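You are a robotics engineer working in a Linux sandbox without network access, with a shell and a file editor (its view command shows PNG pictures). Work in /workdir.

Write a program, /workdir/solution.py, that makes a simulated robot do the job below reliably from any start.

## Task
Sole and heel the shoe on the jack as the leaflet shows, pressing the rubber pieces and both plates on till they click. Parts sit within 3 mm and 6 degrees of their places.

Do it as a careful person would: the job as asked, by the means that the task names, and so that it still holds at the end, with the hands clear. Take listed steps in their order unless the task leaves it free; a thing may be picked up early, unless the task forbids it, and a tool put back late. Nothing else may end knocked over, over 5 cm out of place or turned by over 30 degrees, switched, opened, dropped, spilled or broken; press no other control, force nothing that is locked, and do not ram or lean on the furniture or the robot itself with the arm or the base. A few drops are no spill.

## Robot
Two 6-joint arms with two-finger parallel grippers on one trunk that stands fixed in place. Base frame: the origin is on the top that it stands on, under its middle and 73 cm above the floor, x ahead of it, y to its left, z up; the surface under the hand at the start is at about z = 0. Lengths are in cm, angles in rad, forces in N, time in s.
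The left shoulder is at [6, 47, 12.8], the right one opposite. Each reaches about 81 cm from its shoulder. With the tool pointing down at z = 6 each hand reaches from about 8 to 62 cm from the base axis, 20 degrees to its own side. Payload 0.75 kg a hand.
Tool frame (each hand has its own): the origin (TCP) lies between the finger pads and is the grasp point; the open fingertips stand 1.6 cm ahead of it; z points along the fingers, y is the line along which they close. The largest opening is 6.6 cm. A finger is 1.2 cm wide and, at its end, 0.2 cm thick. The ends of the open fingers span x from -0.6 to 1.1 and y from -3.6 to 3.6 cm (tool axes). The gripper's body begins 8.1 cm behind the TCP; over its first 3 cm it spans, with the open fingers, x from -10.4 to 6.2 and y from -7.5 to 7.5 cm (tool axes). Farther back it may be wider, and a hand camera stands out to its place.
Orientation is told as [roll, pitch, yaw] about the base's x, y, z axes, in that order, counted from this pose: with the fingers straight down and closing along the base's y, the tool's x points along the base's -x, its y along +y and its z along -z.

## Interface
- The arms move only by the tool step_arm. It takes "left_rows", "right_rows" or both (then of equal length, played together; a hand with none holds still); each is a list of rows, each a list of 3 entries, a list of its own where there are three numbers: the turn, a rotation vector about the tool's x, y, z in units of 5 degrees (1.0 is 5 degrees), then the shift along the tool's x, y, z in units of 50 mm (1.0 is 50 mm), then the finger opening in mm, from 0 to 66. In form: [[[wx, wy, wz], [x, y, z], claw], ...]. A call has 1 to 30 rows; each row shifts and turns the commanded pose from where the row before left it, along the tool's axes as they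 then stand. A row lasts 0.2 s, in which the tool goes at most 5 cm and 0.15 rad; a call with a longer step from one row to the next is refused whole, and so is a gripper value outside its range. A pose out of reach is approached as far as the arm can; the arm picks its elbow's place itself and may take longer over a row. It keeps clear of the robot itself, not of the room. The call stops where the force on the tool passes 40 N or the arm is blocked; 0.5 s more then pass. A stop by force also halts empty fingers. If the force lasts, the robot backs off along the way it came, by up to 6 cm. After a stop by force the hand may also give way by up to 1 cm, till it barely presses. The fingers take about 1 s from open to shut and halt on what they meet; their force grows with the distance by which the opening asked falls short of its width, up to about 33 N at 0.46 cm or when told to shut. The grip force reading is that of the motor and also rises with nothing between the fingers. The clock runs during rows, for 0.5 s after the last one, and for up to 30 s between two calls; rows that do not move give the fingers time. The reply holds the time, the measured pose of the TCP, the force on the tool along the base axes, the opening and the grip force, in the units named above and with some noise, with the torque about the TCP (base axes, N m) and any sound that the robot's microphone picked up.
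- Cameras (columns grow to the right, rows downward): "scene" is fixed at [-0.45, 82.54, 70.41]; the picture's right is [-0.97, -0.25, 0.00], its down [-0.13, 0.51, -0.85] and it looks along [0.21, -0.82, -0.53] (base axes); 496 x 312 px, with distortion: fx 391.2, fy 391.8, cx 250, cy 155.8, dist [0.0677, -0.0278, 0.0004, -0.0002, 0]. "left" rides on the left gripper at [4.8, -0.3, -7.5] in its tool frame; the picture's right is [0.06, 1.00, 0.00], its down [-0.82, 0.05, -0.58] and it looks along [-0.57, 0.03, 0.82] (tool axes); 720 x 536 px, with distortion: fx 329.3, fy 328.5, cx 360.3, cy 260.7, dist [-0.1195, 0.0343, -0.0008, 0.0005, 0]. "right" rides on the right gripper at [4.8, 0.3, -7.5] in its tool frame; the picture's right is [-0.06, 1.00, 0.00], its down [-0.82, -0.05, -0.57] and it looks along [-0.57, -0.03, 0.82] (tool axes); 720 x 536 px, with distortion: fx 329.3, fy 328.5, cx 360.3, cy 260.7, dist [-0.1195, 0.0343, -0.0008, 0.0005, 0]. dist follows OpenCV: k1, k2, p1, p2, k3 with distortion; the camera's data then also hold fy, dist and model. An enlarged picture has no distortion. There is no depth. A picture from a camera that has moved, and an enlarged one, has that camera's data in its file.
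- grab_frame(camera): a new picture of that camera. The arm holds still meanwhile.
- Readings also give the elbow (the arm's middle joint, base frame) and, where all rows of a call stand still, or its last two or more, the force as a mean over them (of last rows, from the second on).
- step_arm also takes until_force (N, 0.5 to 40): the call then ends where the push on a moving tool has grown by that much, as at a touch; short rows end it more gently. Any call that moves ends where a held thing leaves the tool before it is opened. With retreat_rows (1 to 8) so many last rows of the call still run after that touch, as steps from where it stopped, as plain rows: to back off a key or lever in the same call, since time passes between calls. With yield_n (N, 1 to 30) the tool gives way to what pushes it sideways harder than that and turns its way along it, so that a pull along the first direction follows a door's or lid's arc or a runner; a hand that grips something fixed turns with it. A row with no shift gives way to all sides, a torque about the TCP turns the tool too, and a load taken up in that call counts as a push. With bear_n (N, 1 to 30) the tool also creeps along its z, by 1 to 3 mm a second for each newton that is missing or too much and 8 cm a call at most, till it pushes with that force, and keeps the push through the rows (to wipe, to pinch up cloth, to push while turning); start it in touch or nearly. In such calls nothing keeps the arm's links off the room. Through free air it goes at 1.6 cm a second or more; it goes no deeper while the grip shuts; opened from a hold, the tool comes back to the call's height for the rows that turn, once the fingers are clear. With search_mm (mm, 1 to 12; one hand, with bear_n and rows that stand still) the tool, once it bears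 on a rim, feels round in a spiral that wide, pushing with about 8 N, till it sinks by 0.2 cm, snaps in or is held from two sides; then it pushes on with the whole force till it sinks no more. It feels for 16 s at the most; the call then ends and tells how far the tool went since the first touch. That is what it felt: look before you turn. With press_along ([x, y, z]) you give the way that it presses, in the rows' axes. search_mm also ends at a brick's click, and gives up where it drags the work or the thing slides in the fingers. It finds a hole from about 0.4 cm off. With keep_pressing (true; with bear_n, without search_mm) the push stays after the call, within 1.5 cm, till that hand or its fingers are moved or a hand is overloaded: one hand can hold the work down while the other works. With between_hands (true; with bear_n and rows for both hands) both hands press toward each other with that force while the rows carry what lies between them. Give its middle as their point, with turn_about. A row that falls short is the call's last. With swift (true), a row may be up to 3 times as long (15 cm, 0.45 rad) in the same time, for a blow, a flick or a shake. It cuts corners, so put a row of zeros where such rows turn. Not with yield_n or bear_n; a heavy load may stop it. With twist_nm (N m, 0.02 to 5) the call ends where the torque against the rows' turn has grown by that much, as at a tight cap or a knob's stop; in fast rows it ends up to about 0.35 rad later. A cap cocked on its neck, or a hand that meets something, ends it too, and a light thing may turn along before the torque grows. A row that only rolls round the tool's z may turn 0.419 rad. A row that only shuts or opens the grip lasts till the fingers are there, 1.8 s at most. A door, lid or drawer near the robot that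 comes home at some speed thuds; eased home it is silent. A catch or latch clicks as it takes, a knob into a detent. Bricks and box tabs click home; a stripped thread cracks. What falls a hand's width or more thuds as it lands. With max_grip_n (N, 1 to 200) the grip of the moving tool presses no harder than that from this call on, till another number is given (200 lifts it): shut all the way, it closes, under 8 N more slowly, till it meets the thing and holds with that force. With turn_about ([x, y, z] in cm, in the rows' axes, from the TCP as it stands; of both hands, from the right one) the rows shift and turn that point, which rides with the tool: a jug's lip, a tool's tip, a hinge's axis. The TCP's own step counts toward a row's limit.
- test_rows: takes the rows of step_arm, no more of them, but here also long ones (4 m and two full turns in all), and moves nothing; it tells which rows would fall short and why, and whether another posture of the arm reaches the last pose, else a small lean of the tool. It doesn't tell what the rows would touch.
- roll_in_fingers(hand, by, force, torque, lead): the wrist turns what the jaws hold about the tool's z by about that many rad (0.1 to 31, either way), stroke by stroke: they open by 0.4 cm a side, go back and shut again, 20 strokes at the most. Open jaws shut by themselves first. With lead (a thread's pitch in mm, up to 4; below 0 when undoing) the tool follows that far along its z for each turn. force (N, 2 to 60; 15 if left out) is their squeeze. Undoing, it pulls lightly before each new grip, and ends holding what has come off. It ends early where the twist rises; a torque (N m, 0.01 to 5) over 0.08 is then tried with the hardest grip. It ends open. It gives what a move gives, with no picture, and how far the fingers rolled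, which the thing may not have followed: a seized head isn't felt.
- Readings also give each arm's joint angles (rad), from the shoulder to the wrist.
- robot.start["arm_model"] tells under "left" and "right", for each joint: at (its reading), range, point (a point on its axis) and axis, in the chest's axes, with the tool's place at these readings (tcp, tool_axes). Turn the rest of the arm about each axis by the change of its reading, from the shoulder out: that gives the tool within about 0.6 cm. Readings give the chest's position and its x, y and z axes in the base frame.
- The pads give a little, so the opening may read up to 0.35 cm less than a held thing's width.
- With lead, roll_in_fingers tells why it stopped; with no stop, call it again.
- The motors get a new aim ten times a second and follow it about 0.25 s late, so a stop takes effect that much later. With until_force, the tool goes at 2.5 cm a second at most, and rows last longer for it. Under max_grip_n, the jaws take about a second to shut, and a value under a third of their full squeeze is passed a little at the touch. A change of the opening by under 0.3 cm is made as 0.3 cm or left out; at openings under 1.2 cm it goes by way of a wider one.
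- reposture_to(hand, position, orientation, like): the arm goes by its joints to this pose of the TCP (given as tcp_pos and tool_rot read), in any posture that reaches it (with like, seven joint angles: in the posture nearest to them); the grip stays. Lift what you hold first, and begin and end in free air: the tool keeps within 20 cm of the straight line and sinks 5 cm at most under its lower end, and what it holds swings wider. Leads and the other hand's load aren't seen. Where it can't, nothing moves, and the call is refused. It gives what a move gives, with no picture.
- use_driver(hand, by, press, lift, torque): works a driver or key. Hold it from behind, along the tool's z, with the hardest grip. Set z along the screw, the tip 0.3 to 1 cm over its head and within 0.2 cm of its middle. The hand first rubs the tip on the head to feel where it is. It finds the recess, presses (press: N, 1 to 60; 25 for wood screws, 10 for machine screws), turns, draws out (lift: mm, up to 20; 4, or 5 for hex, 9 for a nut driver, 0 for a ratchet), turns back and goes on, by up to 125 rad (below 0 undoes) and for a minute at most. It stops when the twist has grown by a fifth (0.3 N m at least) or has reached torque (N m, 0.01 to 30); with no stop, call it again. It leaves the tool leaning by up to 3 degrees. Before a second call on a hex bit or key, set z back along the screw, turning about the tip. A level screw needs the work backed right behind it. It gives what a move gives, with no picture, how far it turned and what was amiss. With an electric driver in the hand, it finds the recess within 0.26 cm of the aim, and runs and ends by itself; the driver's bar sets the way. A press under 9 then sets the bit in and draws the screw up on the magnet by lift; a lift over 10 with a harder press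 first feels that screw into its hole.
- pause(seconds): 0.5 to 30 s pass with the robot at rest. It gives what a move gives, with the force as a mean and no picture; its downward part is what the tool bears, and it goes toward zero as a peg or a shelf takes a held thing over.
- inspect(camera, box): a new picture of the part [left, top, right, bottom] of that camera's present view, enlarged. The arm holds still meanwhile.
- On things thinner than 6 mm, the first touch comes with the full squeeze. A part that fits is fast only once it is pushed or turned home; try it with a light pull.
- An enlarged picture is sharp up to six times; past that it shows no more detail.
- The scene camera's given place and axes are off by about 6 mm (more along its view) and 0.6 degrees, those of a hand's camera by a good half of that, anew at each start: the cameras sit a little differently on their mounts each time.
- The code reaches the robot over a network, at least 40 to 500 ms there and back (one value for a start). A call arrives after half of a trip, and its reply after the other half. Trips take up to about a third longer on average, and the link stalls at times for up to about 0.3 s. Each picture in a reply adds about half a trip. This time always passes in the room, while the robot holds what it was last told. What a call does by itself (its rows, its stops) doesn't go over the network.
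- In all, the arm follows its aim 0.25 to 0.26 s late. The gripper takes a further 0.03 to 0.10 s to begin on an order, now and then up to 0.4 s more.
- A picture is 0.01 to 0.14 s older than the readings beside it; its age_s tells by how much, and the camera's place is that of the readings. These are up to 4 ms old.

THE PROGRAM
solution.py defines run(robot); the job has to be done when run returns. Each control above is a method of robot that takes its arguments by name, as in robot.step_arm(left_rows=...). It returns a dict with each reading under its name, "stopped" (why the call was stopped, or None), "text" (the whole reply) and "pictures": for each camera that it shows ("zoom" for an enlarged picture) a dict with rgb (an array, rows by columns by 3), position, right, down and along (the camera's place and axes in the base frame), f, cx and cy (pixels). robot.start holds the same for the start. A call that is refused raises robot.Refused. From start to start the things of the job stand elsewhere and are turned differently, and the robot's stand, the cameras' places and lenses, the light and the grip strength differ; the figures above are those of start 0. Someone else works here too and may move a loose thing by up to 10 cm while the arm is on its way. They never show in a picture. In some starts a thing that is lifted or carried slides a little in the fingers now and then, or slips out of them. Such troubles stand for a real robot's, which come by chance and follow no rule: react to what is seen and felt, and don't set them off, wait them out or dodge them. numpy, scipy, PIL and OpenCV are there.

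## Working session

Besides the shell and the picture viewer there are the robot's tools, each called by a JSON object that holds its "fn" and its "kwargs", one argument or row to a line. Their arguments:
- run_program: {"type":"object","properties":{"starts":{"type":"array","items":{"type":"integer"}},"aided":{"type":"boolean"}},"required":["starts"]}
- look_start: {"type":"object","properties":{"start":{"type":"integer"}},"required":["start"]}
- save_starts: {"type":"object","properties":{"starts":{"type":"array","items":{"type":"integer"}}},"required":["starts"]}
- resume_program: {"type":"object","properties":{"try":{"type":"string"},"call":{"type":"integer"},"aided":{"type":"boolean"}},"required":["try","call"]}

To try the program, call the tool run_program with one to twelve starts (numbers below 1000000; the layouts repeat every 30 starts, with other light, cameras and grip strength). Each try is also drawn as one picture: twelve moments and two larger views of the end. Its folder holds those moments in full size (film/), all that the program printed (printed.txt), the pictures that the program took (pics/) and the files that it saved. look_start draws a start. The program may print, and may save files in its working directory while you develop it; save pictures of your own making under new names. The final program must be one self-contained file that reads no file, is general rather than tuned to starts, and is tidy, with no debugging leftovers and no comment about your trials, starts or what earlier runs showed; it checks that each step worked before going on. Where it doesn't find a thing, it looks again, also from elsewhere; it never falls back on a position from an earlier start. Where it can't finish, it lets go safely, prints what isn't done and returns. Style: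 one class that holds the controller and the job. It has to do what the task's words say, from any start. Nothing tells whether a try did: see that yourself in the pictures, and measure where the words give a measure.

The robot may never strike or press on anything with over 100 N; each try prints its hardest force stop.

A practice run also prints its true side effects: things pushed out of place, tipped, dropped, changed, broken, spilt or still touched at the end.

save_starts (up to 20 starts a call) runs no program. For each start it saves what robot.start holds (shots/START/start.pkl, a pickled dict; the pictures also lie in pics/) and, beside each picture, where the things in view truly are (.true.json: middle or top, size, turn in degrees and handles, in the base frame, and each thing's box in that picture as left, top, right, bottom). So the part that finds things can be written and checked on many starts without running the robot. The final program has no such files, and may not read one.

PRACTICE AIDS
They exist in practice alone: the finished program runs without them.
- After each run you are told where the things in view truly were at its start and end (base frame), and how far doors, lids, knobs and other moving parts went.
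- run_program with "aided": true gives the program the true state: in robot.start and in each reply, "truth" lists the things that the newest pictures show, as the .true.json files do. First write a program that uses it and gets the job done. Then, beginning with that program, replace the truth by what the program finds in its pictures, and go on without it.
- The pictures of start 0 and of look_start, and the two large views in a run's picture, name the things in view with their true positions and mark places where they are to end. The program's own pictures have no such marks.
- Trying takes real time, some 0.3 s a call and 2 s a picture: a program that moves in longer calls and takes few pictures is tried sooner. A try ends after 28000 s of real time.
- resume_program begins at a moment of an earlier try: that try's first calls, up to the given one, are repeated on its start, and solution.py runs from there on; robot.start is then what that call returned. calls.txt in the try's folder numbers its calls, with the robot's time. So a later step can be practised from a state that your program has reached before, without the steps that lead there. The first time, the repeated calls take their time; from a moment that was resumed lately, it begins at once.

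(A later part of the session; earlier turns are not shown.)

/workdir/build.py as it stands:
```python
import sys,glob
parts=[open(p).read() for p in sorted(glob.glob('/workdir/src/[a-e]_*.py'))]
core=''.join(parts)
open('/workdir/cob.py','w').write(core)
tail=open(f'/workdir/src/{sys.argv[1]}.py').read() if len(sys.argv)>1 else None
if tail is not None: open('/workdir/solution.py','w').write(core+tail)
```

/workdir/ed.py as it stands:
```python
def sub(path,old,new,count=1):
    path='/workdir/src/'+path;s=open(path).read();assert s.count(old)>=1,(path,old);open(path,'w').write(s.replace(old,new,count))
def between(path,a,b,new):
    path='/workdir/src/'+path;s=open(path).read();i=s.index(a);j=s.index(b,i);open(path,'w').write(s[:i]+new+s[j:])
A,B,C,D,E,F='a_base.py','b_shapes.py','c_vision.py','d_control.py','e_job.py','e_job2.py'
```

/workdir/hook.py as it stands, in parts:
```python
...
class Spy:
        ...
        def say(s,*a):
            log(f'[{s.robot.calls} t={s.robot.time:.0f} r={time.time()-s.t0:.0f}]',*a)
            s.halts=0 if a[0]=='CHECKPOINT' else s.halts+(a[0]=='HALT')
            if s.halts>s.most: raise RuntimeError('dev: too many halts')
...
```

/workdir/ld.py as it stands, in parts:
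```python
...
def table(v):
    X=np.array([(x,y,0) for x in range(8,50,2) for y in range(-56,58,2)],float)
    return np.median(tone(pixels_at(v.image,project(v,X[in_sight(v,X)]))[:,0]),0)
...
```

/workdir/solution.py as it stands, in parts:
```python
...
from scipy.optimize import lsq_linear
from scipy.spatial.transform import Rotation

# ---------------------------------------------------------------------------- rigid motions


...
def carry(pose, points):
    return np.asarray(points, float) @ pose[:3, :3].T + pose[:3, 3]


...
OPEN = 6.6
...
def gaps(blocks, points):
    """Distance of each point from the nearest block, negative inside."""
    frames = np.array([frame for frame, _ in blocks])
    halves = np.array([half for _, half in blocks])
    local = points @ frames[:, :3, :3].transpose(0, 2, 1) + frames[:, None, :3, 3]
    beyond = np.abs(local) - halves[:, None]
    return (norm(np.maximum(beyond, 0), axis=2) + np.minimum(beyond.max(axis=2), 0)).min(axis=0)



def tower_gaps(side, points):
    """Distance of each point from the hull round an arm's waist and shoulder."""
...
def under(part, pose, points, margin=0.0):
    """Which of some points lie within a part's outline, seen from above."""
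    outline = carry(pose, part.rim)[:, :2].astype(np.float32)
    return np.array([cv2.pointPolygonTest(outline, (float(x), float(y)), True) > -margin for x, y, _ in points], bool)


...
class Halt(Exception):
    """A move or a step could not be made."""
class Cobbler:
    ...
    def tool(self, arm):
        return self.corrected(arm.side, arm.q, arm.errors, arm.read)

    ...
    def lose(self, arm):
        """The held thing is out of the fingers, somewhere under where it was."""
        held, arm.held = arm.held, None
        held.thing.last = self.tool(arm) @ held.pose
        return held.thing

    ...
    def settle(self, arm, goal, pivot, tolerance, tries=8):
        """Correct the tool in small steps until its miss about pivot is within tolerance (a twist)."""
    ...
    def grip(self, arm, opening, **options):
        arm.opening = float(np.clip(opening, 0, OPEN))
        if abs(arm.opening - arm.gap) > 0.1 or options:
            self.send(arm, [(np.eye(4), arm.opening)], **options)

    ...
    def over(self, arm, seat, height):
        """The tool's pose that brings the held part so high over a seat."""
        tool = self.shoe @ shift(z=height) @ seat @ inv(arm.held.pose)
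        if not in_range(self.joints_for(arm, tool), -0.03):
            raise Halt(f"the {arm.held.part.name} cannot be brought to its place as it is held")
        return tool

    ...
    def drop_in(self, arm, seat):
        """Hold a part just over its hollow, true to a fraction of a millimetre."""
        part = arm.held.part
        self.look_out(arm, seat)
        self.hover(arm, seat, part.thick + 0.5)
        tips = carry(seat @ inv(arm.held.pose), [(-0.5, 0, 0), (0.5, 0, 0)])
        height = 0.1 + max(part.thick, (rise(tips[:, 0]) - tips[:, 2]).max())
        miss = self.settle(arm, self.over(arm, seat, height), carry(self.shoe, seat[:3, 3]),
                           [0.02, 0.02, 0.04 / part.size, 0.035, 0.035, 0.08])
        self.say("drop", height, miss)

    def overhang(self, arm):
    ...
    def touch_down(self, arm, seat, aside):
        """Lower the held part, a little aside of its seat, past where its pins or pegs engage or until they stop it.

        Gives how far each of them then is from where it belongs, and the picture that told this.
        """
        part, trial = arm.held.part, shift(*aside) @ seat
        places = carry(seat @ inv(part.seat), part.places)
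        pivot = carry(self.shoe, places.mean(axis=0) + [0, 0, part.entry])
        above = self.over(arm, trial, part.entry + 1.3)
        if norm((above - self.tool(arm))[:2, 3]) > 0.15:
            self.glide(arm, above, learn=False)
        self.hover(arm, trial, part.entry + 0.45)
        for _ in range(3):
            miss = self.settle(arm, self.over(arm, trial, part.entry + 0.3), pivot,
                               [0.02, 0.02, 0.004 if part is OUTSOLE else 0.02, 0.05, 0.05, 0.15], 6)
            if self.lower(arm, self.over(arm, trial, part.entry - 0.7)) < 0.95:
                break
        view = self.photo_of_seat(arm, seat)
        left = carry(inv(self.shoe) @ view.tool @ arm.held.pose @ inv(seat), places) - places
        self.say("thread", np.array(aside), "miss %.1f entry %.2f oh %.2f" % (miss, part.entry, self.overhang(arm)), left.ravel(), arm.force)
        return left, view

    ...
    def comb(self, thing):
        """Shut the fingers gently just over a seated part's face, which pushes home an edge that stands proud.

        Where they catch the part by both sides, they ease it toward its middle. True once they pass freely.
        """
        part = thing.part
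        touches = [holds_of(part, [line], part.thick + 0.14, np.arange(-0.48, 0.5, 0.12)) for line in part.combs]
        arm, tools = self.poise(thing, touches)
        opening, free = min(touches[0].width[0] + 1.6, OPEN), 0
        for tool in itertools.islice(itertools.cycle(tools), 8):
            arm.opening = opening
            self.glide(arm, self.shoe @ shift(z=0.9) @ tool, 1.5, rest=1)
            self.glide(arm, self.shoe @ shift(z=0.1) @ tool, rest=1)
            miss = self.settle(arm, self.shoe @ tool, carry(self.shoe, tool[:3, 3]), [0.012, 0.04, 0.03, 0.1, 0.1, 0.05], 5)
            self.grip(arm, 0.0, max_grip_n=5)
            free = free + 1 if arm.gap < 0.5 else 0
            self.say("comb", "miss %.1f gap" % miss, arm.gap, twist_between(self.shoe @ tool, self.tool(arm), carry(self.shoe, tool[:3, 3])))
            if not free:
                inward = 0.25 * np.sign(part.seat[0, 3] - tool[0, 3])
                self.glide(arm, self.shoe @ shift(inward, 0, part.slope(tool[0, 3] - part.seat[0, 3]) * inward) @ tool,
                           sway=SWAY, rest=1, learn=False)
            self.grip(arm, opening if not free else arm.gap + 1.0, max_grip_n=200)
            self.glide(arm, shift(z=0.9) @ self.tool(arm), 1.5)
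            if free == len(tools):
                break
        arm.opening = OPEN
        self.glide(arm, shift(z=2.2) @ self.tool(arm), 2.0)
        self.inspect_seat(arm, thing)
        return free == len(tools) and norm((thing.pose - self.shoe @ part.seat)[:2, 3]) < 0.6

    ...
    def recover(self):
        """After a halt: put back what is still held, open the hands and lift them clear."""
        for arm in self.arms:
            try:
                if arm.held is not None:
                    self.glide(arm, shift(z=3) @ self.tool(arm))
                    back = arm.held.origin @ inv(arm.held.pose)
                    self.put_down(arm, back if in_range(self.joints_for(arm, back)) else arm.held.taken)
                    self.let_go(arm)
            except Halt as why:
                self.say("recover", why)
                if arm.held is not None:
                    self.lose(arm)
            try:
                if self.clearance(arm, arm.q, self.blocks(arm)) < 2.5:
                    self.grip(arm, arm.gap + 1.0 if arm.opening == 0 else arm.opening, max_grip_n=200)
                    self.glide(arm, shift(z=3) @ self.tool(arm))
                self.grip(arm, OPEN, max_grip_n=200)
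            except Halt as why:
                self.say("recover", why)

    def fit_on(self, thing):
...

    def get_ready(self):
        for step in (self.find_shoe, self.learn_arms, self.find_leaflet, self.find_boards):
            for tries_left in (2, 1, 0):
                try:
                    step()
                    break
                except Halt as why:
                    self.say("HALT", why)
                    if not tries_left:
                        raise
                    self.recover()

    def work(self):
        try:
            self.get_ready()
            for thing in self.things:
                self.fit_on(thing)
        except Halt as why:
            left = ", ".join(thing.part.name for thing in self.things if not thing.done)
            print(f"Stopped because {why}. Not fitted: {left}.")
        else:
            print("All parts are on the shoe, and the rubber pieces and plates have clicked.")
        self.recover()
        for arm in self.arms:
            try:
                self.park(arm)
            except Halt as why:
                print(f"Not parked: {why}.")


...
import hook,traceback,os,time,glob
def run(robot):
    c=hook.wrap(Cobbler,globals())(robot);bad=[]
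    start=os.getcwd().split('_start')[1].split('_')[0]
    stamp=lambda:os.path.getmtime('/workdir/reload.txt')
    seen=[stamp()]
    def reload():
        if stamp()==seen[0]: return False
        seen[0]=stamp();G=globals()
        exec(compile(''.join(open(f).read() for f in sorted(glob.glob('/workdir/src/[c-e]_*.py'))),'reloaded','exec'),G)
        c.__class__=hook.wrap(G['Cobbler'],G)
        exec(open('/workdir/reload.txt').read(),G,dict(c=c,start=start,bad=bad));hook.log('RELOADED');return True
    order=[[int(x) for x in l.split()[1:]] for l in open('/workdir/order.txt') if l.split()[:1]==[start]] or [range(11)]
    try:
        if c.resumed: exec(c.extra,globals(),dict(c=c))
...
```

```bash
cd /workdir; sed -n '1,340p;373,$p' src/d_control.py | grep -v "self.say("
```

```text
# ---------------------------------------------------------------------------- the robot at work

ERROR_SPREAD = np.r_[[0.035] * 6, [0.005] * 3, [0.08] * 3, [0.1] * 3]
SIGHTING_SPREAD = np.r_[[0.001] * 3, [0.025] * 3]
SWAY = 0.008
DETOUR = 1.2
ASIDES = np.array(list(itertools.product(np.linspace(-0.4, 0.4, 21), repeat=2)))
TABLE = block(np.eye(4), (-60, -120, -50), (120, 120, 0))
SPOTS = [(18, 18), (40, 14), (42, 40), (22, 44), (26, -20), (26, -42),
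         (30, 28), (40, -2), (13, 2), (13, -16), (36, -30), (32, 54), (10, 30), (48, 26)]


class Halt(Exception):
    """A move or a step could not be made."""


class Cobbler:
    def __init__(self, robot):
        self.robot = robot
        self.arms = [self.new_arm("left", -1), self.new_arm("right", 1)]
        self.left, self.right = self.arms
        # The shoe's place as the calibration has it, and as the working hand has last seen it.
        self.home = self.shoe = shift(25, 0, SEAT_HEIGHT)
        self.layers = [Record(part=SHOE, pose=SHOE.seat)]
        self.furniture = {"shoe": [block(np.eye(4), (15, -22, 0), (35, 25, 17))],
                          "leaflet": [block(np.eye(4), (46, -60, 0), (75, 12, 27))], "boards": [], "posts": []}
        self.things = [self.new_thing(part) for part in LEAFLET_ORDER]
        self.sightings, self.hints, self.screens = [], [], []
        self.clicked, self.searches, self.stumped = False, 0, 0
        self.note(robot.start)

    def new_arm(self, name, side):
        """All that is known of an arm; mount is the camera's pose on its tool, as given and as measured."""
        start = self.robot.start
        lens = start["pictures"][name]
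        mount = inv(tcp_of(start, name) @ TIPS) @ camera_of(lens)
        return Record(name=name, side=side, lens=lens, given_mount=mount, mount=mount, mount_support=0.0,
                      errors=np.zeros(15), aim=np.delete(start[name + "_joint angles"], 2), adrift=True,
                      sense=np.ones(6), trim=np.zeros((2, 6)), caution=0.3, opening=OPEN, held=None, table=None)

    @staticmethod
    def new_thing(part):
        """All that is known of a part on the table; the setbacks add to each arm's costs of each hold."""
        holds = holds_of(part, part.grips, part.bite)
        return Record(part=part, holds=holds, pose=None, last=None, sure=False, looked=[], view=None, support=0.0,
                      pick_setbacks=np.zeros((2, len(holds.cost))), seat_setbacks=np.zeros((2, len(holds.cost))),
                      deeper=part.deeper, done=False)

    # ------------------------------------------------------------------------ where the arms are

    def note(self, reply):
        for arm in self.arms:
            arm.q = np.delete(reply[arm.name + "_joint angles"], 2)
            arm.read = tcp_of(reply, arm.name)
            arm.gap = reply[arm.name + "_opening"]
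            arm.force = np.array(reply[arm.name + "_wrist_force"])
        return self.listen(reply)

    def listen(self, reply):
        """A catch snaps as it takes and pops as it lets go."""
        for sound in re.findall("snap|click|pop", " ".join(re.findall("heard:.*", reply["text"]))):
            self.clicked = sound != "pop"
        return reply

    @staticmethod
    def corrected(side, q, errors, read=None):
        """The tool's pose with the errors of joints, hand and foot put right."""
        tcp = forward(side, q + errors[:6])
        if read is not None:
            tcp = tcp @ inv(forward(side, q)) @ read
        return shift(*errors[12:]) @ tcp @ TIPS @ shift(*errors[9:12]) @ turn(*errors[6:9])

    def tool(self, arm):
        return self.corrected(arm.side, arm.q, arm.errors, arm.read)

    def joints_for(self, arm, tool):
        errors = arm.errors
        tcp = shift(*-errors[12:]) @ tool @ inv(TIPS @ shift(*errors[9:12]) @ turn(*errors[6:9]))
        return inverse(arm.side, tcp) - errors[:6]

    def calibrate(self):
        """Find the arms' errors and the shoe's place from all sightings of the shoe."""
        def misses(values):
            shoe = shift(*values[30:33]) @ turn(z=values[33])
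            errors = dict(zip((-1, 1), values[:30].reshape(2, 15)))
            seen = [self.corrected(s.arm.side, s.q, errors[s.arm.side], s.read) @ s.arm.mount @ s.shoe
                    for s in self.sightings]
            return np.concatenate([twist_between(pose, shoe, shoe[:3, 3]) for pose in seen])

        trust = block_diag(*(inv(sighting.doubt) for sighting in self.sightings))
        values = np.r_[self.left.errors, self.right.errors, self.shoe[:3, 3], turn_of(self.shoe)[2]]
        usual = np.r_[np.zeros(30), values[30:32], SEAT_HEIGHT, values[33]]
        prior = np.diag(1 / np.r_[ERROR_SPREAD, ERROR_SPREAD, 10, 10, 0.15, 1] ** 2)
        for _ in range(2):
            miss = misses(values)
            rows = np.array([(misses(values + 1e-3 * step) - miss) / 1e-3 for step in np.eye(34)]).T
            values += np.linalg.solve(rows.T @ trust @ rows + prior, prior @ (usual - values) - rows.T @ trust @ miss)
        self.home = self.shoe = shift(*values[30:33]) @ turn(z=values[33])
        self.left.errors, self.right.errors = values[:30].reshape(2, 15)

    # ------------------------------------------------------------------------ keeping clear

    def blocks(self, arm, but=None):
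        """Everything that this arm must keep off, but for one thing."""
        other = self.other(arm)
        upper, fore, tcp = links(other.side, other.q + other.errors[:6])
        found = [TABLE, block(upper, (-4, -5, 0), (7, 5, 33)), block(fore, (-4, -5, 0), (4, 5, 33)),
                 block(tcp, (-12, -8, -23), (7, 8, 2))]
        return found + self.standing(but)

    def standing(self, but=None):
        """What stands and lies on the table."""
        found = [block(np.eye(4), (-20, -5.5, 0), (5.5, 5.5, 80))]
        for side in (-1, 1):
            foot = shift(*shoulder(side)[:2])
            found += [block(foot, (-20, -9.5, 0), (9.5, 9.5, 2)), block(foot, (-6, -6, 0), (6, 6, 16))]
        for more in self.furniture.values():
            found += more
        for thing in self.things:
            if thing.pose is not None and thing is not but:
                found += blocks_of(thing.part, thing.pose)
        return found

    def other(self, arm):
        return self.left if arm is self.right else self.right

    def clearance(self, arm, q, blocks, opening=None, held=None, slack=0.0):
        """The least distance between the arm, with what it holds, and these blocks or itself.

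        The fingers and the held part may come nearer than the rest by slack.
        """
        upper, fore, _ = links(arm.side, q + arm.errors[:6])
        points = [BODY_BALLS[:, :3], both_fingers(FINGER_POINTS, arm.gap if opening is None else opening)]
        if held is not None:
            points.append(carry(held.pose, held.part.rim[::6]))
        points = carry(self.corrected(arm.side, q, arm.errors), np.vstack(points))
        room = gaps(blocks + [block(upper, (-2.5, -3.5, 0), (2.5, 3.5, 30))], points)
        room = np.minimum(room, tower_gaps(arm.side, points)) + slack
        room[:len(BODY_BALLS)] -= BODY_BALLS[:, 3] + slack
        limbs = gaps(blocks, np.vstack([carry(upper, ARM_BALLS[0]), carry(fore, ARM_BALLS[1])])) - ARM_RADIUS
        return min(room.min(), limbs.min(), guard_gap(arm.side, q) - arm.caution)

    def way_out(self, arm, q, blocks):
        """Nothing where the hand can rise freely from these joint angles, else a point beside them where it can."""
        tool = self.corrected(arm.side, q, arm.errors)

        def room(x, y):
            moves = [shift(x * k, y * k, 0.5) for k in (0.5, 1)] + [shift(x, y, z) for z in (4, 8, 12)]
            way = np.clip(self.joints_for(arm, moves @ tool), LOWEST, HIGHEST)
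            return min([2.0] + [self.clearance(arm, via, blocks, held=arm.held) for via in way]) - 0.05 * np.hypot(x, y)

        if tool[2, 3] > SEAT_HEIGHT - 3 or room(0, 0) > 0.5:
            return []
        asides = [(reach * np.cos(way), reach * np.sin(way)) for reach in (0, 4, 8) for way in np.arange(8) * np.pi / 4]
        return [self.joints_for(arm, shift(*max(asides, key=lambda aside: room(*aside)), 0.5) @ tool)]

    def route(self, arm, goal):
        """A short way to these joint angles, over raised points where need be."""
        blocks = self.blocks(arm)
        places = [self.corrected(arm.side, q, arm.errors)[:3, 3] for q in (arm.q, goal)]
        rooms = [self.clearance(arm, q, blocks, held=arm.held) for q in (arm.q, goal)]

        def raised(q, height):
            tool = self.corrected(arm.side, q, arm.errors)
            inward = unit((shoulder(arm.side) - tool[:3, 3]) * [1, 1, 0]) * (norm(tool[:3, 3] - shoulder(arm.side)) > 45)
            via = self.joints_for(arm, shift(*0.3 * max(height - 4, 0) * inward + [0, 0, height]) @ tool)
            via[[3, 5]] = np.where(np.abs(via - q) > 2, q, via)[[3, 5]]
            return np.clip(via, LOWEST, HIGHEST)

        def length(way):
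            return sum(norm((b - a) * [40, 40, 25, 15, 20, 15]) for a, b in zip(way, way[1:]))

        @functools.cache
        def shortfall(start, end):
            """How much room is lacking on one leg; the need for it grows with the distance from both ends."""
            worst = 0.0
            for q in np.linspace(start, end, int(length(np.array([start, end])) / 2.5) + 2)[1:]:
                place = self.corrected(arm.side, q, arm.errors)[:3, 3]
                need = min([2.5] + [room - 0.3 + 0.2 * norm(place - tip) for room, tip in zip(rooms, places)])
                worst = max(worst, need - self.clearance(arm, q, blocks, held=arm.held))
                if worst >= least:
                    break
            return worst

        def climbs(q):
            foot = [q] + self.way_out(arm, q, blocks)
            return [[q]] + [foot + [raised(foot[-1], height)] for height in (3, 7, 13, 20, 27)]

        def overhead(waist, roll):
            return np.r_[waist, -0.45, 1.45, 0, 1.7, roll]

        middle = (arm.q + goal) / 2
        crossings = [[], [overhead(middle[0], middle[5])]]
        crossings += [[overhead(waist, arm.q[5]), overhead(waist, goal[5])] for waist in (middle[0], middle[0] / 2, 0)]
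        ways = [up + over + down[::-1] for up, down, over in itertools.product(climbs(arm.q), climbs(goal), crossings)]
        best, least = None, 2.0
        for way in sorted(ways, key=length):
            legs = list(zip(map(tuple, way), map(tuple, way[1:])))
            if all(shortfall(*leg) < least for leg in legs):
                best, least = way, max(shortfall(*leg) for leg in legs)
            if least == 0:
                break
        if best is None:
            raise Halt(f"the {arm.name} arm has no free way")
        return best[1:]

    # ------------------------------------------------------------------------ moving

    def send(self, arm, rows, **options):
        """Play rows of (step, opening); false if they are stopped, after which the command is only guessed."""
        rows = [[(turn_of(step) / np.radians(5)).tolist(), (step[:3, 3] / 5).tolist(), float(10 * opening)]
                for step, opening in rows]
        for first in range(0, len(rows), 30):
            try:
                reply = self.note(self.robot.step_arm(**{arm.name + "_rows": rows[first:first + 30]}, **options))
                stopped = reply["stopped"] or "out of reach" in reply["text"]
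                arm.caution += 0.4 * ("robot's body" in reply["text"])
            except self.robot.Refused as refusal:
                stopped = str(refusal)
            if stopped:
                arm.aim, arm.adrift = arm.q + lead(arm.side, arm.q, arm.sense), True
            if arm.held is not None and ("left the tool" in str(stopped) or arm.gap < max(arm.held.gap - 0.8, 0.1)):
                raise Halt(f"the {self.lose(arm).part.name} has slipped out")
            if stopped:
                return False
        return True

    def lose(self, arm):
        """The held thing is out of the fingers, somewhere under where it was."""
        held, arm.held = arm.held, None
        held.thing.last = self.tool(arm) @ held.pose
        return held.thing

    def follow(self, arm, path, pace=4.0, sway=0.0, rest=0, learn=True):
        """Go through joint angles, with each joint commanded as far ahead as its friction needs.

        A slight sway about the tool's axis carries small moves through the dead band of the arm's own
        control. What a joint still trails by is learnt for the next move, unless the hand may be in touch;
        where that is more than friction explains, the command has drifted from the one that is reckoned with.
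        """
        q, aim, poses = arm.q, arm.aim, []
        for goal in path:
            arm.sense = np.where(np.abs(goal - q) > [0.0008, 0.002, 0.002, 0.0008, 0.0008, 0.0008], np.sign(goal - q), arm.sense)
            q, start = goal, aim
            aim = goal + lead(arm.side, goal, arm.sense) + np.where(arm.sense > 0, *arm.trim)
            for count in itertools.count(max(1, int(np.abs(aim - start).max() / 0.3))):
                leg = [forward(arm.side, between) for between in np.linspace(start, aim, count + 1)]
                steps = [inv(a) @ b for a, b in zip(leg, leg[1:])]
                if all(norm(step[:3, 3]) <= pace and norm(turn_of(step)) <= 0.125 for step in steps):
                    break
            poses += leg[1:] if poses else leg
        poses += poses[-1:] * rest
        for k in range(1, len(poses) - 1):
            poses[k] = poses[k] @ turn(z=sway * (-1) ** (len(poses) - k + 1))
        arm.aim = aim
        if not self.send(arm, [(inv(a) @ b, arm.opening) for a, b in zip(poses, poses[1:])]):
            return False
        if learn:
            branch = np.array([arm.sense > 0, arm.sense < 0]) | [True, False, False, True, True, True]
            arm.trim = np.clip(arm.trim + 0.7 * branch * (q - arm.q), -0.03, 0.03)
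            arm.adrift |= (np.abs(arm.trim) > [0.012, 0.025, 0.025, 0.012, 0.012, 0.012]).any()
        return True

    def take_command(self, arm):
        """If the arm's command has drifted, give it a known one where it stands."""
        if not arm.adrift:
            return
        aim = arm.q + lead(arm.side, arm.q, arm.sense)
        tcp = forward(arm.side, aim)
        with contextlib.suppress(self.robot.Refused):
            self.note(self.robot.reposture_to(
                hand=arm.name, position=tcp[:3, 3].tolist(), like=np.insert(aim, 2, 0.0).tolist(),
                orientation=Rotation.from_matrix((tcp @ DOWN)[:3, :3]).as_euler("xyz").tolist()))
            arm.aim, arm.trim, arm.adrift = aim, np.zeros((2, 6)), False

    def travel(self, arm, goal):
        self.take_command(arm)
        if not self.follow(arm, self.route(arm, goal), rest=1):
            raise Halt(f"the {arm.name} arm was stopped on its way")

    def park(self, arm):
        rest = np.r_[0.0, -0.45, 1.6, 0.0, 1.85, arm.q[5]]
        if np.abs(rest - arm.q).max() > 0.15:
            self.travel(arm, rest)

    def glide(self, arm, goal, pace=1.0, **options):
        """Move the tool along a straight line."""
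        start = self.tool(arm)
        way = twist_between(start, goal, start[:3, 3])
        offset = arm.q - self.joints_for(arm, start)
        count = int(norm(way[3:]) / 1.5 + norm(way[:3]) / 0.15) + 1
        path = [self.joints_for(arm, twisted(start, way * (k + 1) / count, start[:3, 3])) + offset for k in range(count)]
        if np.abs(np.diff([arm.q] + path, axis=0)).max() > 0.8:
            raise Halt(f"the {arm.name} wrist is at its limit")
        return self.follow(arm, path, pace, **options)

    def settle(self, arm, goal, pivot, tolerance, tries=8):
        """Correct the tool in small steps until its miss about pivot is within tolerance (a twist)."""
        for attempt in range(tries + 1):
            if attempt % 4 == 0 and attempt < tries:
                self.take_command(arm)
            miss = twist_between(self.tool(arm), goal, pivot) / tolerance
            if np.abs(miss).max() < 1 or attempt == tries:
                break
            here = self.corrected(arm.side, arm.q, arm.errors)
            rows = np.array([twist_between(here, self.corrected(arm.side, arm.q + 1e-3 * step, arm.errors), pivot)
                             for step in np.eye(6)]).T * 1e3 / np.array(tolerance)[:, None]
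            rows, wanted = np.vstack([rows, np.diag([90, 90, 40, 25, 25, 15])]), np.r_[miss, np.zeros(6)]
            for kept in ([1, 2], [1], []):
                # The shoulder and the elbow have much play, so they are reversed only where nothing else helps.
                onward = np.isin(np.arange(6), kept) * arm.sense
                step = lsq_linear(rows, wanted, (np.where(onward > 0, 0, -1), np.where(onward < 0, 0, 1))).x
                if np.abs(miss - rows[:6] @ step).max() < 0.8:
                    break
            if not self.follow(arm, [arm.q + step], sway=SWAY, rest=2):
                raise Halt(f"the {arm.name} hand met something")
        if norm((miss * tolerance)[3:5]) > 0.45:
            arm.caution += 0.3 * (guard_gap(arm.side, arm.q) < 1.5)
            raise Halt(f"the {arm.name} hand does not get to its place")
        return np.abs(miss).max()

    def lower(self, arm, goal, insist=False):
        """Go gently down to a pose, or as far as the way is free; gives how far short the tool stays."""
        trim = arm.trim
        for _ in range(1 + insist):
            before = self.tool(arm)[2, 3] - goal[2, 3]
            self.glide(arm, goal, max(0.3, before / 6), sway=SWAY, rest=1, learn=False)
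            short = self.tool(arm)[2, 3] - goal[2, 3]
            if not 0.1 < short < 0.35:
                break
            arm.trim = trim + [[0, 0.003, 0, 0, 0, 0], [0] * 6]
        arm.trim = trim
        return short

            box = [int(round(value)) for value in np.r_[middle - half, middle + half]]
        picture = self.listen(self.robot.inspect(camera=arm.name, box=box))["pictures"]["zoom"]
        tool = self.tool(arm)
        view = Record(arm=arm, q=arm.q, read=arm.read, tool=tool, pose=tool @ arm.mount, f=picture["f"],
                      centre=np.array([picture["cx"], picture["cy"]]), faint=2.0, table=arm.table,
                      shade=0.2 if around is None else 1.0,
                      image=cv2.GaussianBlur(picture["rgb"].astype(np.float32), (0, 0), 0.7),
                      hidden=np.zeros(picture["rgb"].shape[:2], np.uint8))
        if not bare:
            self.hide_fingers(view)
        return view

    def imagine(self, arm, tool):
        """What the camera would have in sight with the tool at this pose."""
        view = Record(arm=arm, tool=tool, pose=tool @ arm.mount, f=0.9 * arm.lens["f"],
                      centre=np.array([arm.lens["cx"], arm.lens["cy"]]),
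                      hidden=np.zeros(arm.lens["rgb"].shape[:2], np.uint8))
        self.hide_fingers(view)
        if arm.held is not None:
            hide_part(view, arm.held.part, tool @ arm.held.pose)
        return view

    @staticmethod
    def hide_fingers(view):
        for hull in both_fingers(FINGER_HULL, view.arm.gap).reshape(2, -1, 3):
            corners = project(view, carry(view.tool, hull)).astype(np.float32)
            hide(view, cv2.convexHull(corners)[:, 0], 3 + view.f / 120)
        height, width = view.hidden.shape
        cv2.rectangle(view.hidden, (0, 0), (width - 1, height - 1), 255, 8)

    def vantage(self, arm, target, distance, headings=None, aslant=0.0):
        """Joint angles from which the camera sees a point, nearly from above and without much travel."""
        blocks = self.blocks(arm)
        ray = arm.mount[:3, :3] @ unit(np.array([0, -0.35, 1]))
        options = []
        for yaw in np.arange(12) * np.pi / 6 if headings is None else headings:
            for pitch, roll in itertools.product(np.arange(-0.75, 0.8, 0.25), (0, -0.3, 0.3, -0.6, 0.6)):
                tool = turn(z=yaw) @ turn(y=pitch) @ turn(x=roll) @ DOWN
                sight = tool[:3, :3] @ ray
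                tool[:3, 3] = target - distance * sight - tool[:3, :3] @ arm.mount[:3, 3]
                q = self.joints_for(arm, tool)
                if in_range(q, 0.05):
                    options.append((3 * (np.arccos(-sight[2]) - aslant) ** 2 + 0.08 * norm(q - arm.q), q, sight))
        for _, q, sight in sorted(options, key=lambda option: option[0]):
            line = target - np.outer(np.arange(4, distance, 1.5), sight)
            if self.clearance(arm, q, blocks) > 2.0 and gaps(blocks, line).min() > 0.5:
                return q
        return None

    def mount_camera(self, arm):
        """A picture whose fingers tell how the camera sits on the hand, unless an earlier one told it better."""
        view = self.photo(arm, bare=True)
        if arm.mount_support < 0.93:
            fingers = find_fingers(view, view.pose @ inv(arm.given_mount), arm.gap)
            if fingers.support > max(arm.mount_support, 0.6):
                arm.mount, arm.mount_support = inv(fingers.pose) @ view.pose, fingers.support
                view.pose = view.tool @ arm.mount
        self.hide_fingers(view)
        return view

    def seek_shoe(self, view, half, yaws):
        """Search a picture for the bare shoe, and calibrate the arms with it; false if it is not there."""
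        guesses = [pose for height in (0, -1.5, 1.5)
                   for pose in sweep(view, SHOE, [shift(z=height) @ self.shoe @ SHOE.seat], half, yaws, 2)]
        spread = [0.06] * 3 + [2.0] * 3
        fits = [fit(view, SHOE, guess, spread, 1.2) for guess in guesses]
        best = fit(view, SHOE, max(fits, key=lambda result: result.support * result.seen).pose, spread, 0.5)
        if best.support < 0.6 or best.seen < 0.4:
            return False
        shoe = best.pose @ inv(SHOE.seat)
        doubt = inv(best.information / 4 + np.diag([100, 100, 100, 0.1, 0.1, 0.1])) + np.diag(SIGHTING_SPREAD**2)
        self.sightings.append(Record(arm=view.arm, q=view.q, read=view.read, shoe=inv(view.pose) @ shoe, doubt=doubt))
        if len(self.sightings) == 1:
            self.shoe = upright(shoe)
        self.calibrate()
        return True

    def find_shoe(self):
        for arm in self.arms:
            self.grip(arm, OPEN)
            self.park(arm)
        for arm, y in ((self.right, 0), (self.left, 6), (self.right, -10), (self.left, 15)):
            q = self.vantage(arm, np.array([25.0, y, 17.5]), 28, (0, np.pi), 0.2)
            if q is not None:
                self.travel(arm, q)
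                view = self.mount_camera(arm)
                self.shoe = shift(25, y, SEAT_HEIGHT)
                if self.seek_shoe(view, (14, 18), np.arange(0, 2 * np.pi, np.pi / 40)):
                    return
                self.park(arm)
        raise Halt("the shoe was not found")

    def learn_arms(self):
        """Let each arm look at the shoe from all round."""
        for arm in self.arms[::-1]:
            self.park(self.other(arm))
            before = len(self.sightings)
            for k in (0, 1, 2, 3, 0.5, 2.5):
                if k % 1 and len(self.sightings) >= before + 3 and arm.mount_support > 0.88:
                    break
                self.furniture["shoe"] = self.shoe_blocks()
                target = carry(self.shoe, (-5 * np.cos(k * np.pi / 2), 0, 1.5))
                heading = turn_of(self.shoe)[2] + k * np.pi / 2
                q = self.vantage(arm, target, 21, (heading - 0.2, heading, heading + 0.2))
                if q is not None:
                    self.travel(arm, q)
                    self.seek_shoe(self.mount_camera(arm), (4, 4), np.arange(-0.16, 0.17, 0.04))
            if len(self.sightings) < before + 2 or not arm.mount_support:
                raise Halt(f"the {arm.name} camera could not make out the shoe and its fingers")
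        self.furniture["shoe"] = self.shoe_blocks()

    def shoe_blocks(self):
        found = [block(self.shoe, (-12.6, -4.7, -SEAT_HEIGHT), (12.6, 4.7, 1.5 - SEAT_HEIGHT)),
                 block(self.shoe, (-11, -3, -SEAT_HEIGHT), (11, 3, -3))] + blocks_of(SHOE, self.shoe @ SHOE.seat, 7.5)
        for pins, top in ((HEEL_PINS, HEEL_PIN_TOP), (TOE_PINS, TOE_PIN_TOP)):
            found.append(block(self.shoe, (*np.min(pins, axis=0) - PIN_RADIUS, 0), (*np.max(pins, axis=0) + PIN_RADIUS, top)))
        return found
```

```bash
cd /workdir; cat > e2.py <<'E'
from ed import *
sub(D,'''            raise Halt(f"the {arm.name} hand does not get to its place")
        return np.abs(miss).max()
''','''            raise Halt(f"the {arm.name} hand does not get to its place")
''')
sub(D,'''    """A move or a step could not be made."""

''','''    """A move or a step could not be made."""


# A picture that shows too little may also leave a fit without a solution.
MISHAPS = (Halt, ValueError)

''')
sub(F,'''        miss = self.settle(arm, self.over(arm, seat, height), carry(self.shoe, seat[:3, 3]),
                           [0.02, 0.02, 0.04 / part.size, 0.035, 0.035, 0.08])
        self.say("drop", height, miss)
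''','''        self.settle(arm, self.over(arm, seat, height), carry(self.shoe, seat[:3, 3]),
                    [0.02, 0.02, 0.04 / part.size, 0.035, 0.035, 0.08])
        self.say("drop", height)
''')
sub(F,'''            miss = self.settle(arm, self.over(arm, trial, part.entry + 0.3), pivot,
                               [0.02,''','''            self.settle(arm, self.over(arm, trial, part.entry + 0.3), pivot,
                        [0.02,''')
sub(F,'''"miss %.1f entry %.2f oh %.2f" % (miss, part.entry,''','''"entry %.2f oh %.2f" % (part.entry,''')
sub(F,'''            miss = self.settle(arm, self.shoe @ tool, carry(self.shoe, tool[:3, 3]),''','''            self.settle(arm, self.shoe @ tool, carry(self.shoe, tool[:3, 3]),''')
sub(F,'''"comb", "miss %.1f gap" % miss, arm.gap''','''"comb", arm.gap''')
sub(F,'''            except Halt as why:
                self.say("recover", why)
                if arm.held is not None:
                    self.lose(arm)
            try:
''','''            except MISHAPS:
                self.say("recover failed")
                if arm.held is not None:
                    self.lose(arm)
            with contextlib.suppress(*MISHAPS):
''')
sub(F,'''                self.grip(arm, OPEN, max_grip_n=200)
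            except Halt as why:
                self.say("recover", why)
''','''                self.grip(arm, OPEN, max_grip_n=200)
''')
sub(F,'''            except Halt as why:
                self.say("HALT", why)
                trouble = str(why)
                self.recover()
''','''            except MISHAPS as why:
                self.say("HALT", why)
                trouble = str(why)
                print(f"Setback: {trouble}.")
                self.recover()
''')
sub(F,'''    def get_ready(self):
''','''    def get_ready(self):
        """Find the shoe, calibrate the arms on it, and learn what stands and lies on the table."""
''')
sub(F,'''                except Halt as why:
                    self.say("HALT", why)
                    if not tries_left:
                        raise
''','''                except MISHAPS as why:
                    self.say("HALT", why)
                    if not tries_left:
                        raise
                    print(f"Setback: {why}.")
''')
sub(F,'''    def work(self):
''','''    def work(self):
        """Fit the parts in the leaflet's order, tell how it went, and take the hands away."""
''')
sub(F,'''        except Halt as why:
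            left =''','''        except MISHAPS as why:
            left =''')
sub(F,'''            except Halt as why:
                print(f"Not parked''','''            except MISHAPS as why:
                print(f"Not parked''')
sub(A,'''.min(axis=0)



def tower_gaps''','''.min(axis=0)


def tower_gaps''')
E
PYTHONPATH=. python e2.py
cat > final.py <<'E'
import glob,re,ast
text=''
for p in sorted(glob.glob('/workdir/src/[a-e]_*.py')):
    part=open(p).read()
    text+=part if not text else ('\n'+part if not part.startswith('\n') else part)
lines=[l for l in text.split('\n') if not l.lstrip().startswith('self.say(')]
text='\n'.join(lines)
text=re.sub(r'\n\n    def say\(self.*?\n(?=\n)','\n',text,flags=re.S) if 'def say' in text else text
text=re.sub(r'([^\n])\n\n# -----',r'\1\n\n\n# -----',text)
text=text.replace('import Rotation\n\n\n# ---','import Rotation\n\n# ---')
text=text.rstrip('\n')+'\n\n\ndef run(robot):\n    Cobbler(robot).work()\n'
assert 'say' not in re.findall(r'\w+',text)
open('/workdir/solution.py','w').write(text)
tree=ast.parse(text)
for f in ast.walk(tree):
    if isinstance(f,ast.FunctionDef):
        st={n.id for n in ast.walk(f) if isinstance(n,ast.Name) and isinstance(n.ctx,ast.Store)}|{a.arg for a in f.args.args}|{h.name for h in ast.walk(f) if isinstance(h,ast.ExceptHandler) and h.name}
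        ld={n.id for n in ast.walk(f) if isinstance(n,ast.Name) and isinstance(n.ctx,ast.Load)}
        if st-ld-{'_'}: print('unused in',f.name,st-ld-{'_'})
words=re.findall(r'\w+',text)
names=[n.name for n in ast.walk(tree) if isinstance(n,ast.FunctionDef)]+[t.id for n in tree.body if isinstance(n,ast.Assign) for x in n.targets for t in ast.walk(x) if isinstance(t,ast.Name)]+[a.asname or a.name for n in tree.body if isinstance(n,(ast.Import,ast.ImportFrom)) for a in n.names]
print('used once:',[n for n in names if words.count(n)<2])
attrs={n.attr for n in ast.walk(tree) if isinstance(n,ast.Attribute) and isinstance(n.ctx,ast.Load)}
print('attr never read:',{n.attr for n in ast.walk(tree) if isinstance(n,ast.Attribute) and isinstance(n.ctx,ast.Store)}-attrs,{k.arg for n in ast.walk(tree) if isinstance(n,ast.Call) and getattr(n.func,'id','')=='Record' for k in n.keywords if k.arg}-attrs)
print(len(text.split('\n')),'lines; longest',max(map(len,text.split('\n'))),'; over 130:',sum(len(l)>130 for l in text.split('\n')))
E
python build.py x_first; python final.py; grep -n "def say" src/*.py; grep -nE "^.{131,}$" solution.py | cut -c1-200; grep -n -B3 -A2 "def forget" solution.py; tail -32 solution.py
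```

```text
unused in joints_for {'self'}
unused in waysides {'self'}
unused in check_hold {'self'}
unused in overhang {'self'}
used once: ['__init__']
attr never read: {'force'} set()
2270 lines; longest 137 ; over 130: 1
1441:            return under(thing.part, thing.pose, inner, 0.3).mean() > 0.7 and (hint.merit < 0.7 or hint.part.colour is thing.part.colour)
1456-        if merit > 0.25:
1457-            self.furniture["posts"] = [block(way, (a, b, 0), (c, d, top)) for a, b, c, d, top in SOLE_POSTS]
1458-
1459:    def forget(self, thing):
1460-        """A thing is not, or no longer, where it was thought to be; only a sure place tells where to seek it."""
1461-        self.hints = [hint for hint in self.hints if hint.part.name != thing.part.name
        for step in (self.find_shoe, self.learn_arms, self.find_leaflet, self.find_boards):
            for tries_left in (2, 1, 0):
                try:
                    step()
                    break
                except MISHAPS as why:
                    if not tries_left:
                        raise
                    print(f"Setback: {why}.")
                    self.recover()

    def work(self):
        """Fit the parts in the leaflet's order, tell how it went, and take the hands away."""
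        try:
            self.get_ready()
            for thing in self.things:
                self.fit_on(thing)
        except MISHAPS as why:
            left = ", ".join(thing.part.name for thing in self.things if not thing.done)
            print(f"Stopped because {why}. Not fitted: {left}.")
        else:
            print("All parts are on the shoe, and the rubber pieces and plates have clicked.")
        self.recover()
        for arm in self.arms:
            try:
                self.park(arm)
            except MISHAPS as why:
                print(f"Not parked: {why}.")


def run(robot):
    Cobbler(robot).work()
```

```bash
cd /workdir; sed -n '1,/^def fit(/p' src/c_vision.py | head -112; sed -n '/^def direction_maps/,/^def judge/p' src/c_vision.py
```

```text
# ---------------------------------------------------------------------------- seeing


def project(view, points):
    local = carry(inv(view.pose), points)
    return view.centre + view.f * local[:, :2] / np.maximum(local[:, 2:], 0.5)


def pixels_at(image, places):
    places = np.clip(places, -1e4, 1e4).astype(np.float32).reshape(len(places), -1, 2)
    return cv2.remap(image, places, None, cv2.INTER_LINEAR, borderMode=cv2.BORDER_REPLICATE)


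def in_sight(view, points):
    return pixels_at(view.hidden, project(view, points))[:, 0] == 0


def hide(view, polygon, margin):
    """Mark what lies behind a polygon of pixels, so that no edge is taken from there."""
    polygon = np.clip(polygon, -1e4, 1e4).astype(np.int32)
    cv2.fillPoly(view.hidden, [polygon], 255)
    cv2.polylines(view.hidden, [polygon], True, 255, 2 * int(margin))


def hide_part(view, part, pose):
    for z in (0.0, part.thick):
        hide(view, project(view, carry(pose, part.rim + [0, 0, z])), 5)


def rim_edges(part, eye, f):
    """The edges of a part's rim that a camera at eye can tell apart, as (points, directions, weights)."""
    sight = eye - part.rim
    distance = norm(sight, axis=1)
    over = (sight * part.up).sum(axis=1) > part.thick / 2
    apart = (sight * part.out).sum(axis=1) / distance * part.thick * f / distance
    behind = apart > (4 if part.shiny else 0.7)
    crease = ~behind | (apart > 4)
    shares = (1.0, 0.4) if part.shiny else (0.3, 1.0)
    for shown, top, weight in ((crease, over, np.where(behind, shares[0], 1.0)), (behind, ~over, shares[1])):
        shown = shown & (part.weight > 0)
        yield (part.rim + np.outer(top, [0, 0, part.thick]))[shown], part.along[shown], (part.weight * weight)[shown]


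def flank_edges(part, side):
    """The outline of a strip's narrow side; seen edge on, its broad faces only mirror what is around."""
    long = part.out[:, 1] * side > 0.99
    points, along = part.rim[long] + [0, 0, 0.012], part.along[long]
    ends = [end + [0, 0, z] for end in (points[0], points[-1]) for z in np.linspace(0.3, 0.7, 3) * part.thick]
    return (np.vstack([points, points + [0, 0, part.thick - 0.024], ends]), np.vstack([along, along, [(0, 0, 1)] * 6]),
            np.r_[np.ones(2 * len(points)), np.full(6, 4.0)])


def edge_on(part, eye):
    return part is SHANK and abs(eye[1]) > 1.6 * abs(eye[:3] @ CHORD[:3, 2])


def pin_edges(foot, top, eye):
    """The far half of a pin's blunt tip, and its two flanks under the taper."""
    away = unit((top - eye) * [1, 1, 0])
    across = np.cross(away, [0, 0, 1])
    angle = np.linspace(0, np.pi, 7)[:, None]
    yield (top + PIN_TIP * (np.cos(angle) * across + np.sin(angle) * away),
           np.cos(angle) * away - np.sin(angle) * across, np.ones(7))
    drops = np.outer(np.arange(0.25, (top - foot)[2] - 0.1, 0.15), [0, 0, 1])
    for sign in (-1, 1):
        yield top + sign * PIN_RADIUS * across - drops, unit(drops), np.ones(len(drops))


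def edges(part, eye, f):
    """All edges of a model for a camera at eye (in its frame): points, directions and weights."""
    if edge_on(part, eye):
        return flank_edges(part, np.sign(eye[1]))
    found = [(part.marks, part.marks_along, np.ones(len(part.marks)))]
    if part.rim is not None:
        found = [(part.marks + [0, 0, part.thick * (eye[2] > 0)], *found[0][1:]), *rim_edges(part, eye, f)]
        points, along, facing = part.details.transpose(1, 0, 2)
        shown = ((unit(eye - points) * facing).sum(axis=1) > 0.3) & (f > 22 * norm(eye - points, axis=1)) & (eye[2] > 0)
        found.append((points[shown], along[shown], np.ones(shown.sum())))
    for foot, top in part.pins:
        found += pin_edges(foot, top, eye)
    for piece, pose in part.pieces:
        points, along, weight = edges(piece, carry(inv(pose), eye), f)
        found.append((carry(pose, points), along @ pose[:3, :3].T, weight))
    return [np.concatenate(column) for column in zip(*found)]


def nearest_edges(view, points, along, reach):
    """For each model point, the image edge across it: normal, distance in pixels, strength."""
    place = project(view, points)
    way = unit(project(view, points + 0.01 * along) - place)
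    normal = np.c_[way[:, 1], -way[:, 0]]
    steps = np.arange(-reach - 2, reach + 2.01, 0.5)
    lines = place[:, None] + steps[:, None] * normal[:, None]
    strips = [pixels_at(view.image, lines + k * way[:, None]) for k in (-1.5, 0.0, 1.5)]
    slope = 2 * norm(gaussian_filter1d(sum(strips) / 3, 1.2, axis=1, order=1), axis=2)
    drift = norm(gaussian_filter1d(strips[2] - strips[0], 1.2, axis=1), axis=2) / 3
    peak = (slope > np.roll(slope, 1, axis=1)) & (slope >= np.roll(slope, -1, axis=1))
    peak &= (slope > view.faint) & (slope > 1.5 * drift) & (np.abs(steps) <= reach)
    peak &= pixels_at(view.hidden, lines) == 0
    merit = peak * np.sqrt(slope) * np.exp(-0.5 * (steps / (0.6 * reach)) ** 2)
    best, each = merit.argmax(axis=1).clip(1, len(steps) - 2), np.arange(len(points))
    before, at, after = (slope[each, best + k] for k in (-1, 0, 1))
    distance = steps[best] + 0.25 * (before - after) / np.minimum(before - 2 * at + after, -1e-6)
    found = merit.max(axis=1) > 0
    return normal, np.where(found, distance, 0.0), np.where(found, at, 0.0)


def fit(view, part, guess, spread, reach):
def direction_maps(image, blur, faint):
    """Twelve maps of how strongly the picture has an edge whose normal points each way."""
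    gx, gy = (cv2.Sobel(image, -1, *order) / 8 for order in ((1, 0), (0, 1)))
    cos2, sin2 = (gx * gx - gy * gy).sum(axis=2), 2 * (gx * gy).sum(axis=2)
    power = np.hypot(cos2, sin2) + 1e-9
    gain = np.minimum(np.sqrt(power) / faint, 1) / power
    cos2, sin2 = (cv2.GaussianBlur(channel * gain, (0, 0), blur) for channel in (cos2, sin2))
    return [cos2 * float(np.cos(2 * a)) + sin2 * float(np.sin(2 * a)) for a in np.arange(12) * np.pi / 12]


def best_shifts(maps, places, kinds, weights, size):
    """Score of a template at each of size (columns, rows) shifts; places count from the maps' corner."""
    total = np.zeros(size[::-1], np.float32)
    for (x, y), kind, weight in zip(np.round(places).astype(int), kinds, weights):
        cv2.scaleAdd(maps[kind][y:y + size[1], x:x + size[0]], float(weight), total, total)
    return total


def tone(colours):
    """Redness, blueness and brightness, such that a colour cast or an exposure only shifts them."""
    red, green, blue = np.moveaxis(np.log(colours + 8), -1, 0)
    return np.stack([red - green, blue - green, green], axis=-1)


def likeness(view, part, colours):
    """How near some colours are to a part's, from 0 to 1; in a close view the hand may shade it."""
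    if part.colour is None or view.table is None:
        return np.ones(colours.shape[:-1], np.float32)
    mean, spread = part.colour
    miss = tone(colours) - view.table - mean
    miss -= np.clip(miss[..., 2:] / SHADE[2], 0, view.shade) * SHADE
    return (1 + np.square(miss / spread).sum(axis=-1) / 8) ** -2


def upper_face(part, pose):
    """Points on the face of a part that is uppermost at a pose."""
    side = part.rim[part.out @ pose[2, :3] > 0.8][::5] + [0, 0, part.thick / 2]
    return carry(pose, side if len(side) else part.inner)


def plan_maps(view, part, sheet, shape):
    """The picture laid out on a plane: its direction maps, and last its likeness to a part's colour."""
    local = (inv(view.pose) @ sheet)[:3, [0, 1, 3]]
    warp = np.array([[view.f, 0, view.centre[0]], [0, view.f, view.centre[1]], [0, 0, 1]]) @ local
    finer = view.f * norm(sheet[:3, 0]) / norm(local @ [shape[0] / 2, shape[1] / 2, 1])
    flags = cv2.INTER_LINEAR | cv2.WARP_INVERSE_MAP
    image = cv2.warpPerspective(cv2.GaussianBlur(view.image, (0, 0), 0.4 * finer), warp, shape, flags=flags)
    blind = cv2.warpPerspective(view.hidden, warp, shape, flags=flags, borderValue=255) > 0
    blind |= np.add.outer(local[2, 1] * np.arange(shape[1]), local[2, 0] * np.arange(shape[0])) + local[2, 2] < 1
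    blind = cv2.dilate(blind.astype(np.uint8), np.ones((3, 3))) > 0
    maps = direction_maps(image, 1.0, 2.5 * view.faint) + [likeness(view, part, image)]
    return [np.where(blind, 0.2, layer).astype(np.float32) for layer in maps]


def sweep(view, part, planes, half, yaws, count, lie=np.eye(4)):
    """The likeliest poses of a part that lies on one of some planes, up to half = (x, y) from its origin."""
    scale = min(30 / part.size, 6.0)
    border = int(part.size * scale) + 3
    size = np.round(2 * np.array(half) * scale).astype(int) + 1
    picks = np.searchsorted(np.cumsum(part.weight), (np.arange(48) + 0.5) / 48 * part.weight.sum())
    every = len(part.marks) // 16 + 1
    points = carry(lie, np.vstack([part.rim[picks], part.marks[::every]]) + [0, 0, part.thick])
    along = carry(lie, np.vstack([part.along[picks], part.marks_along[::every]]))
    if edge_on(part, lie[2]):
        points, along = (carry(lie, each[::3]) for each in flank_edges(part, np.sign(lie[2, 1]))[:2])
    inner = upper_face(part, lie)
    weights = np.r_[np.full(len(points), 1 / len(points)), np.full(len(inner), 0.6 / len(inner))]
    found = []
    for plane in planes:
        sheet = plane @ shift(*-np.array(half) - border / scale, points[:, 2].mean()) @ np.diag([1 / scale] * 3 + [1])
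        maps = plan_maps(view, part, sheet, tuple(int(n) for n in size + 2 * border))
        if maps[12].max() < 0.25:
            continue
        for yaw in yaws:
            kinds = np.round((np.arctan2(along[:, 1], along[:, 0]) + yaw) * 12 / np.pi + 6).astype(int) % 12
            places = carry(turn(z=yaw), np.vstack([points, inner]))[:, :2] * scale + border
            score = best_shifts(maps, places, np.r_[kinds, [12] * len(inner)], weights, size)
            for _ in range(count):
                _, value, _, place = cv2.minMaxLoc(score)
                found.append((value, plane @ shift(*np.array(place) / scale - half) @ turn(z=yaw) @ lie))
                cv2.circle(score, place, int(1.5 * scale), -1.0, -1)
    kept = []
    for _, pose in sorted(found, key=lambda entry: -entry[0]):
        if all(departure(part, pose, other) > 0.45 * part.size for other in kept):
            kept.append(pose)
            if len(kept) == count:
                break
    return kept


def departure(part, pose, other):
    """How far any point of a part's rim lies from where it would at another pose that looks the same."""
    rim = part.rim[::8]
    return min(norm(carry(pose @ twin, rim) - carry(other, rim), axis=1).max() for twin in part.twins)


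def judge(view, part, guess, spread, reach):
```

```bash
cd /workdir; cat > e2.py <<'E'
from ed import *
sub(E,'''            return under(thing.part, thing.pose, inner, 0.3).mean() > 0.7 and (hint.merit < 0.7 or hint.part.colour is thing.part.colour)
''','''            doubtful = hint.merit < 0.7 or hint.part.colour is thing.part.colour
            return doubtful and under(thing.part, thing.pose, inner, 0.3).mean() > 0.7
''')
E
PYTHONPATH=. python e2.py; sed -i "s/if not l.lstrip().startswith('self.say(')/if not l.lstrip().startswith(('self.say(','arm.force ='))/" final.py; python final.py; cp solution.py final_v1.py; python -c "import final_v1"; python build.py x_first; rm -rf src_v7; cp -r src src_v7
```

```text
unused in joints_for {'self'}
unused in waysides {'self'}
unused in check_hold {'self'}
unused in overhang {'self'}
used once: ['__init__']
attr never read: set() set()
2270 lines; longest 129 ; over 130: 0
```

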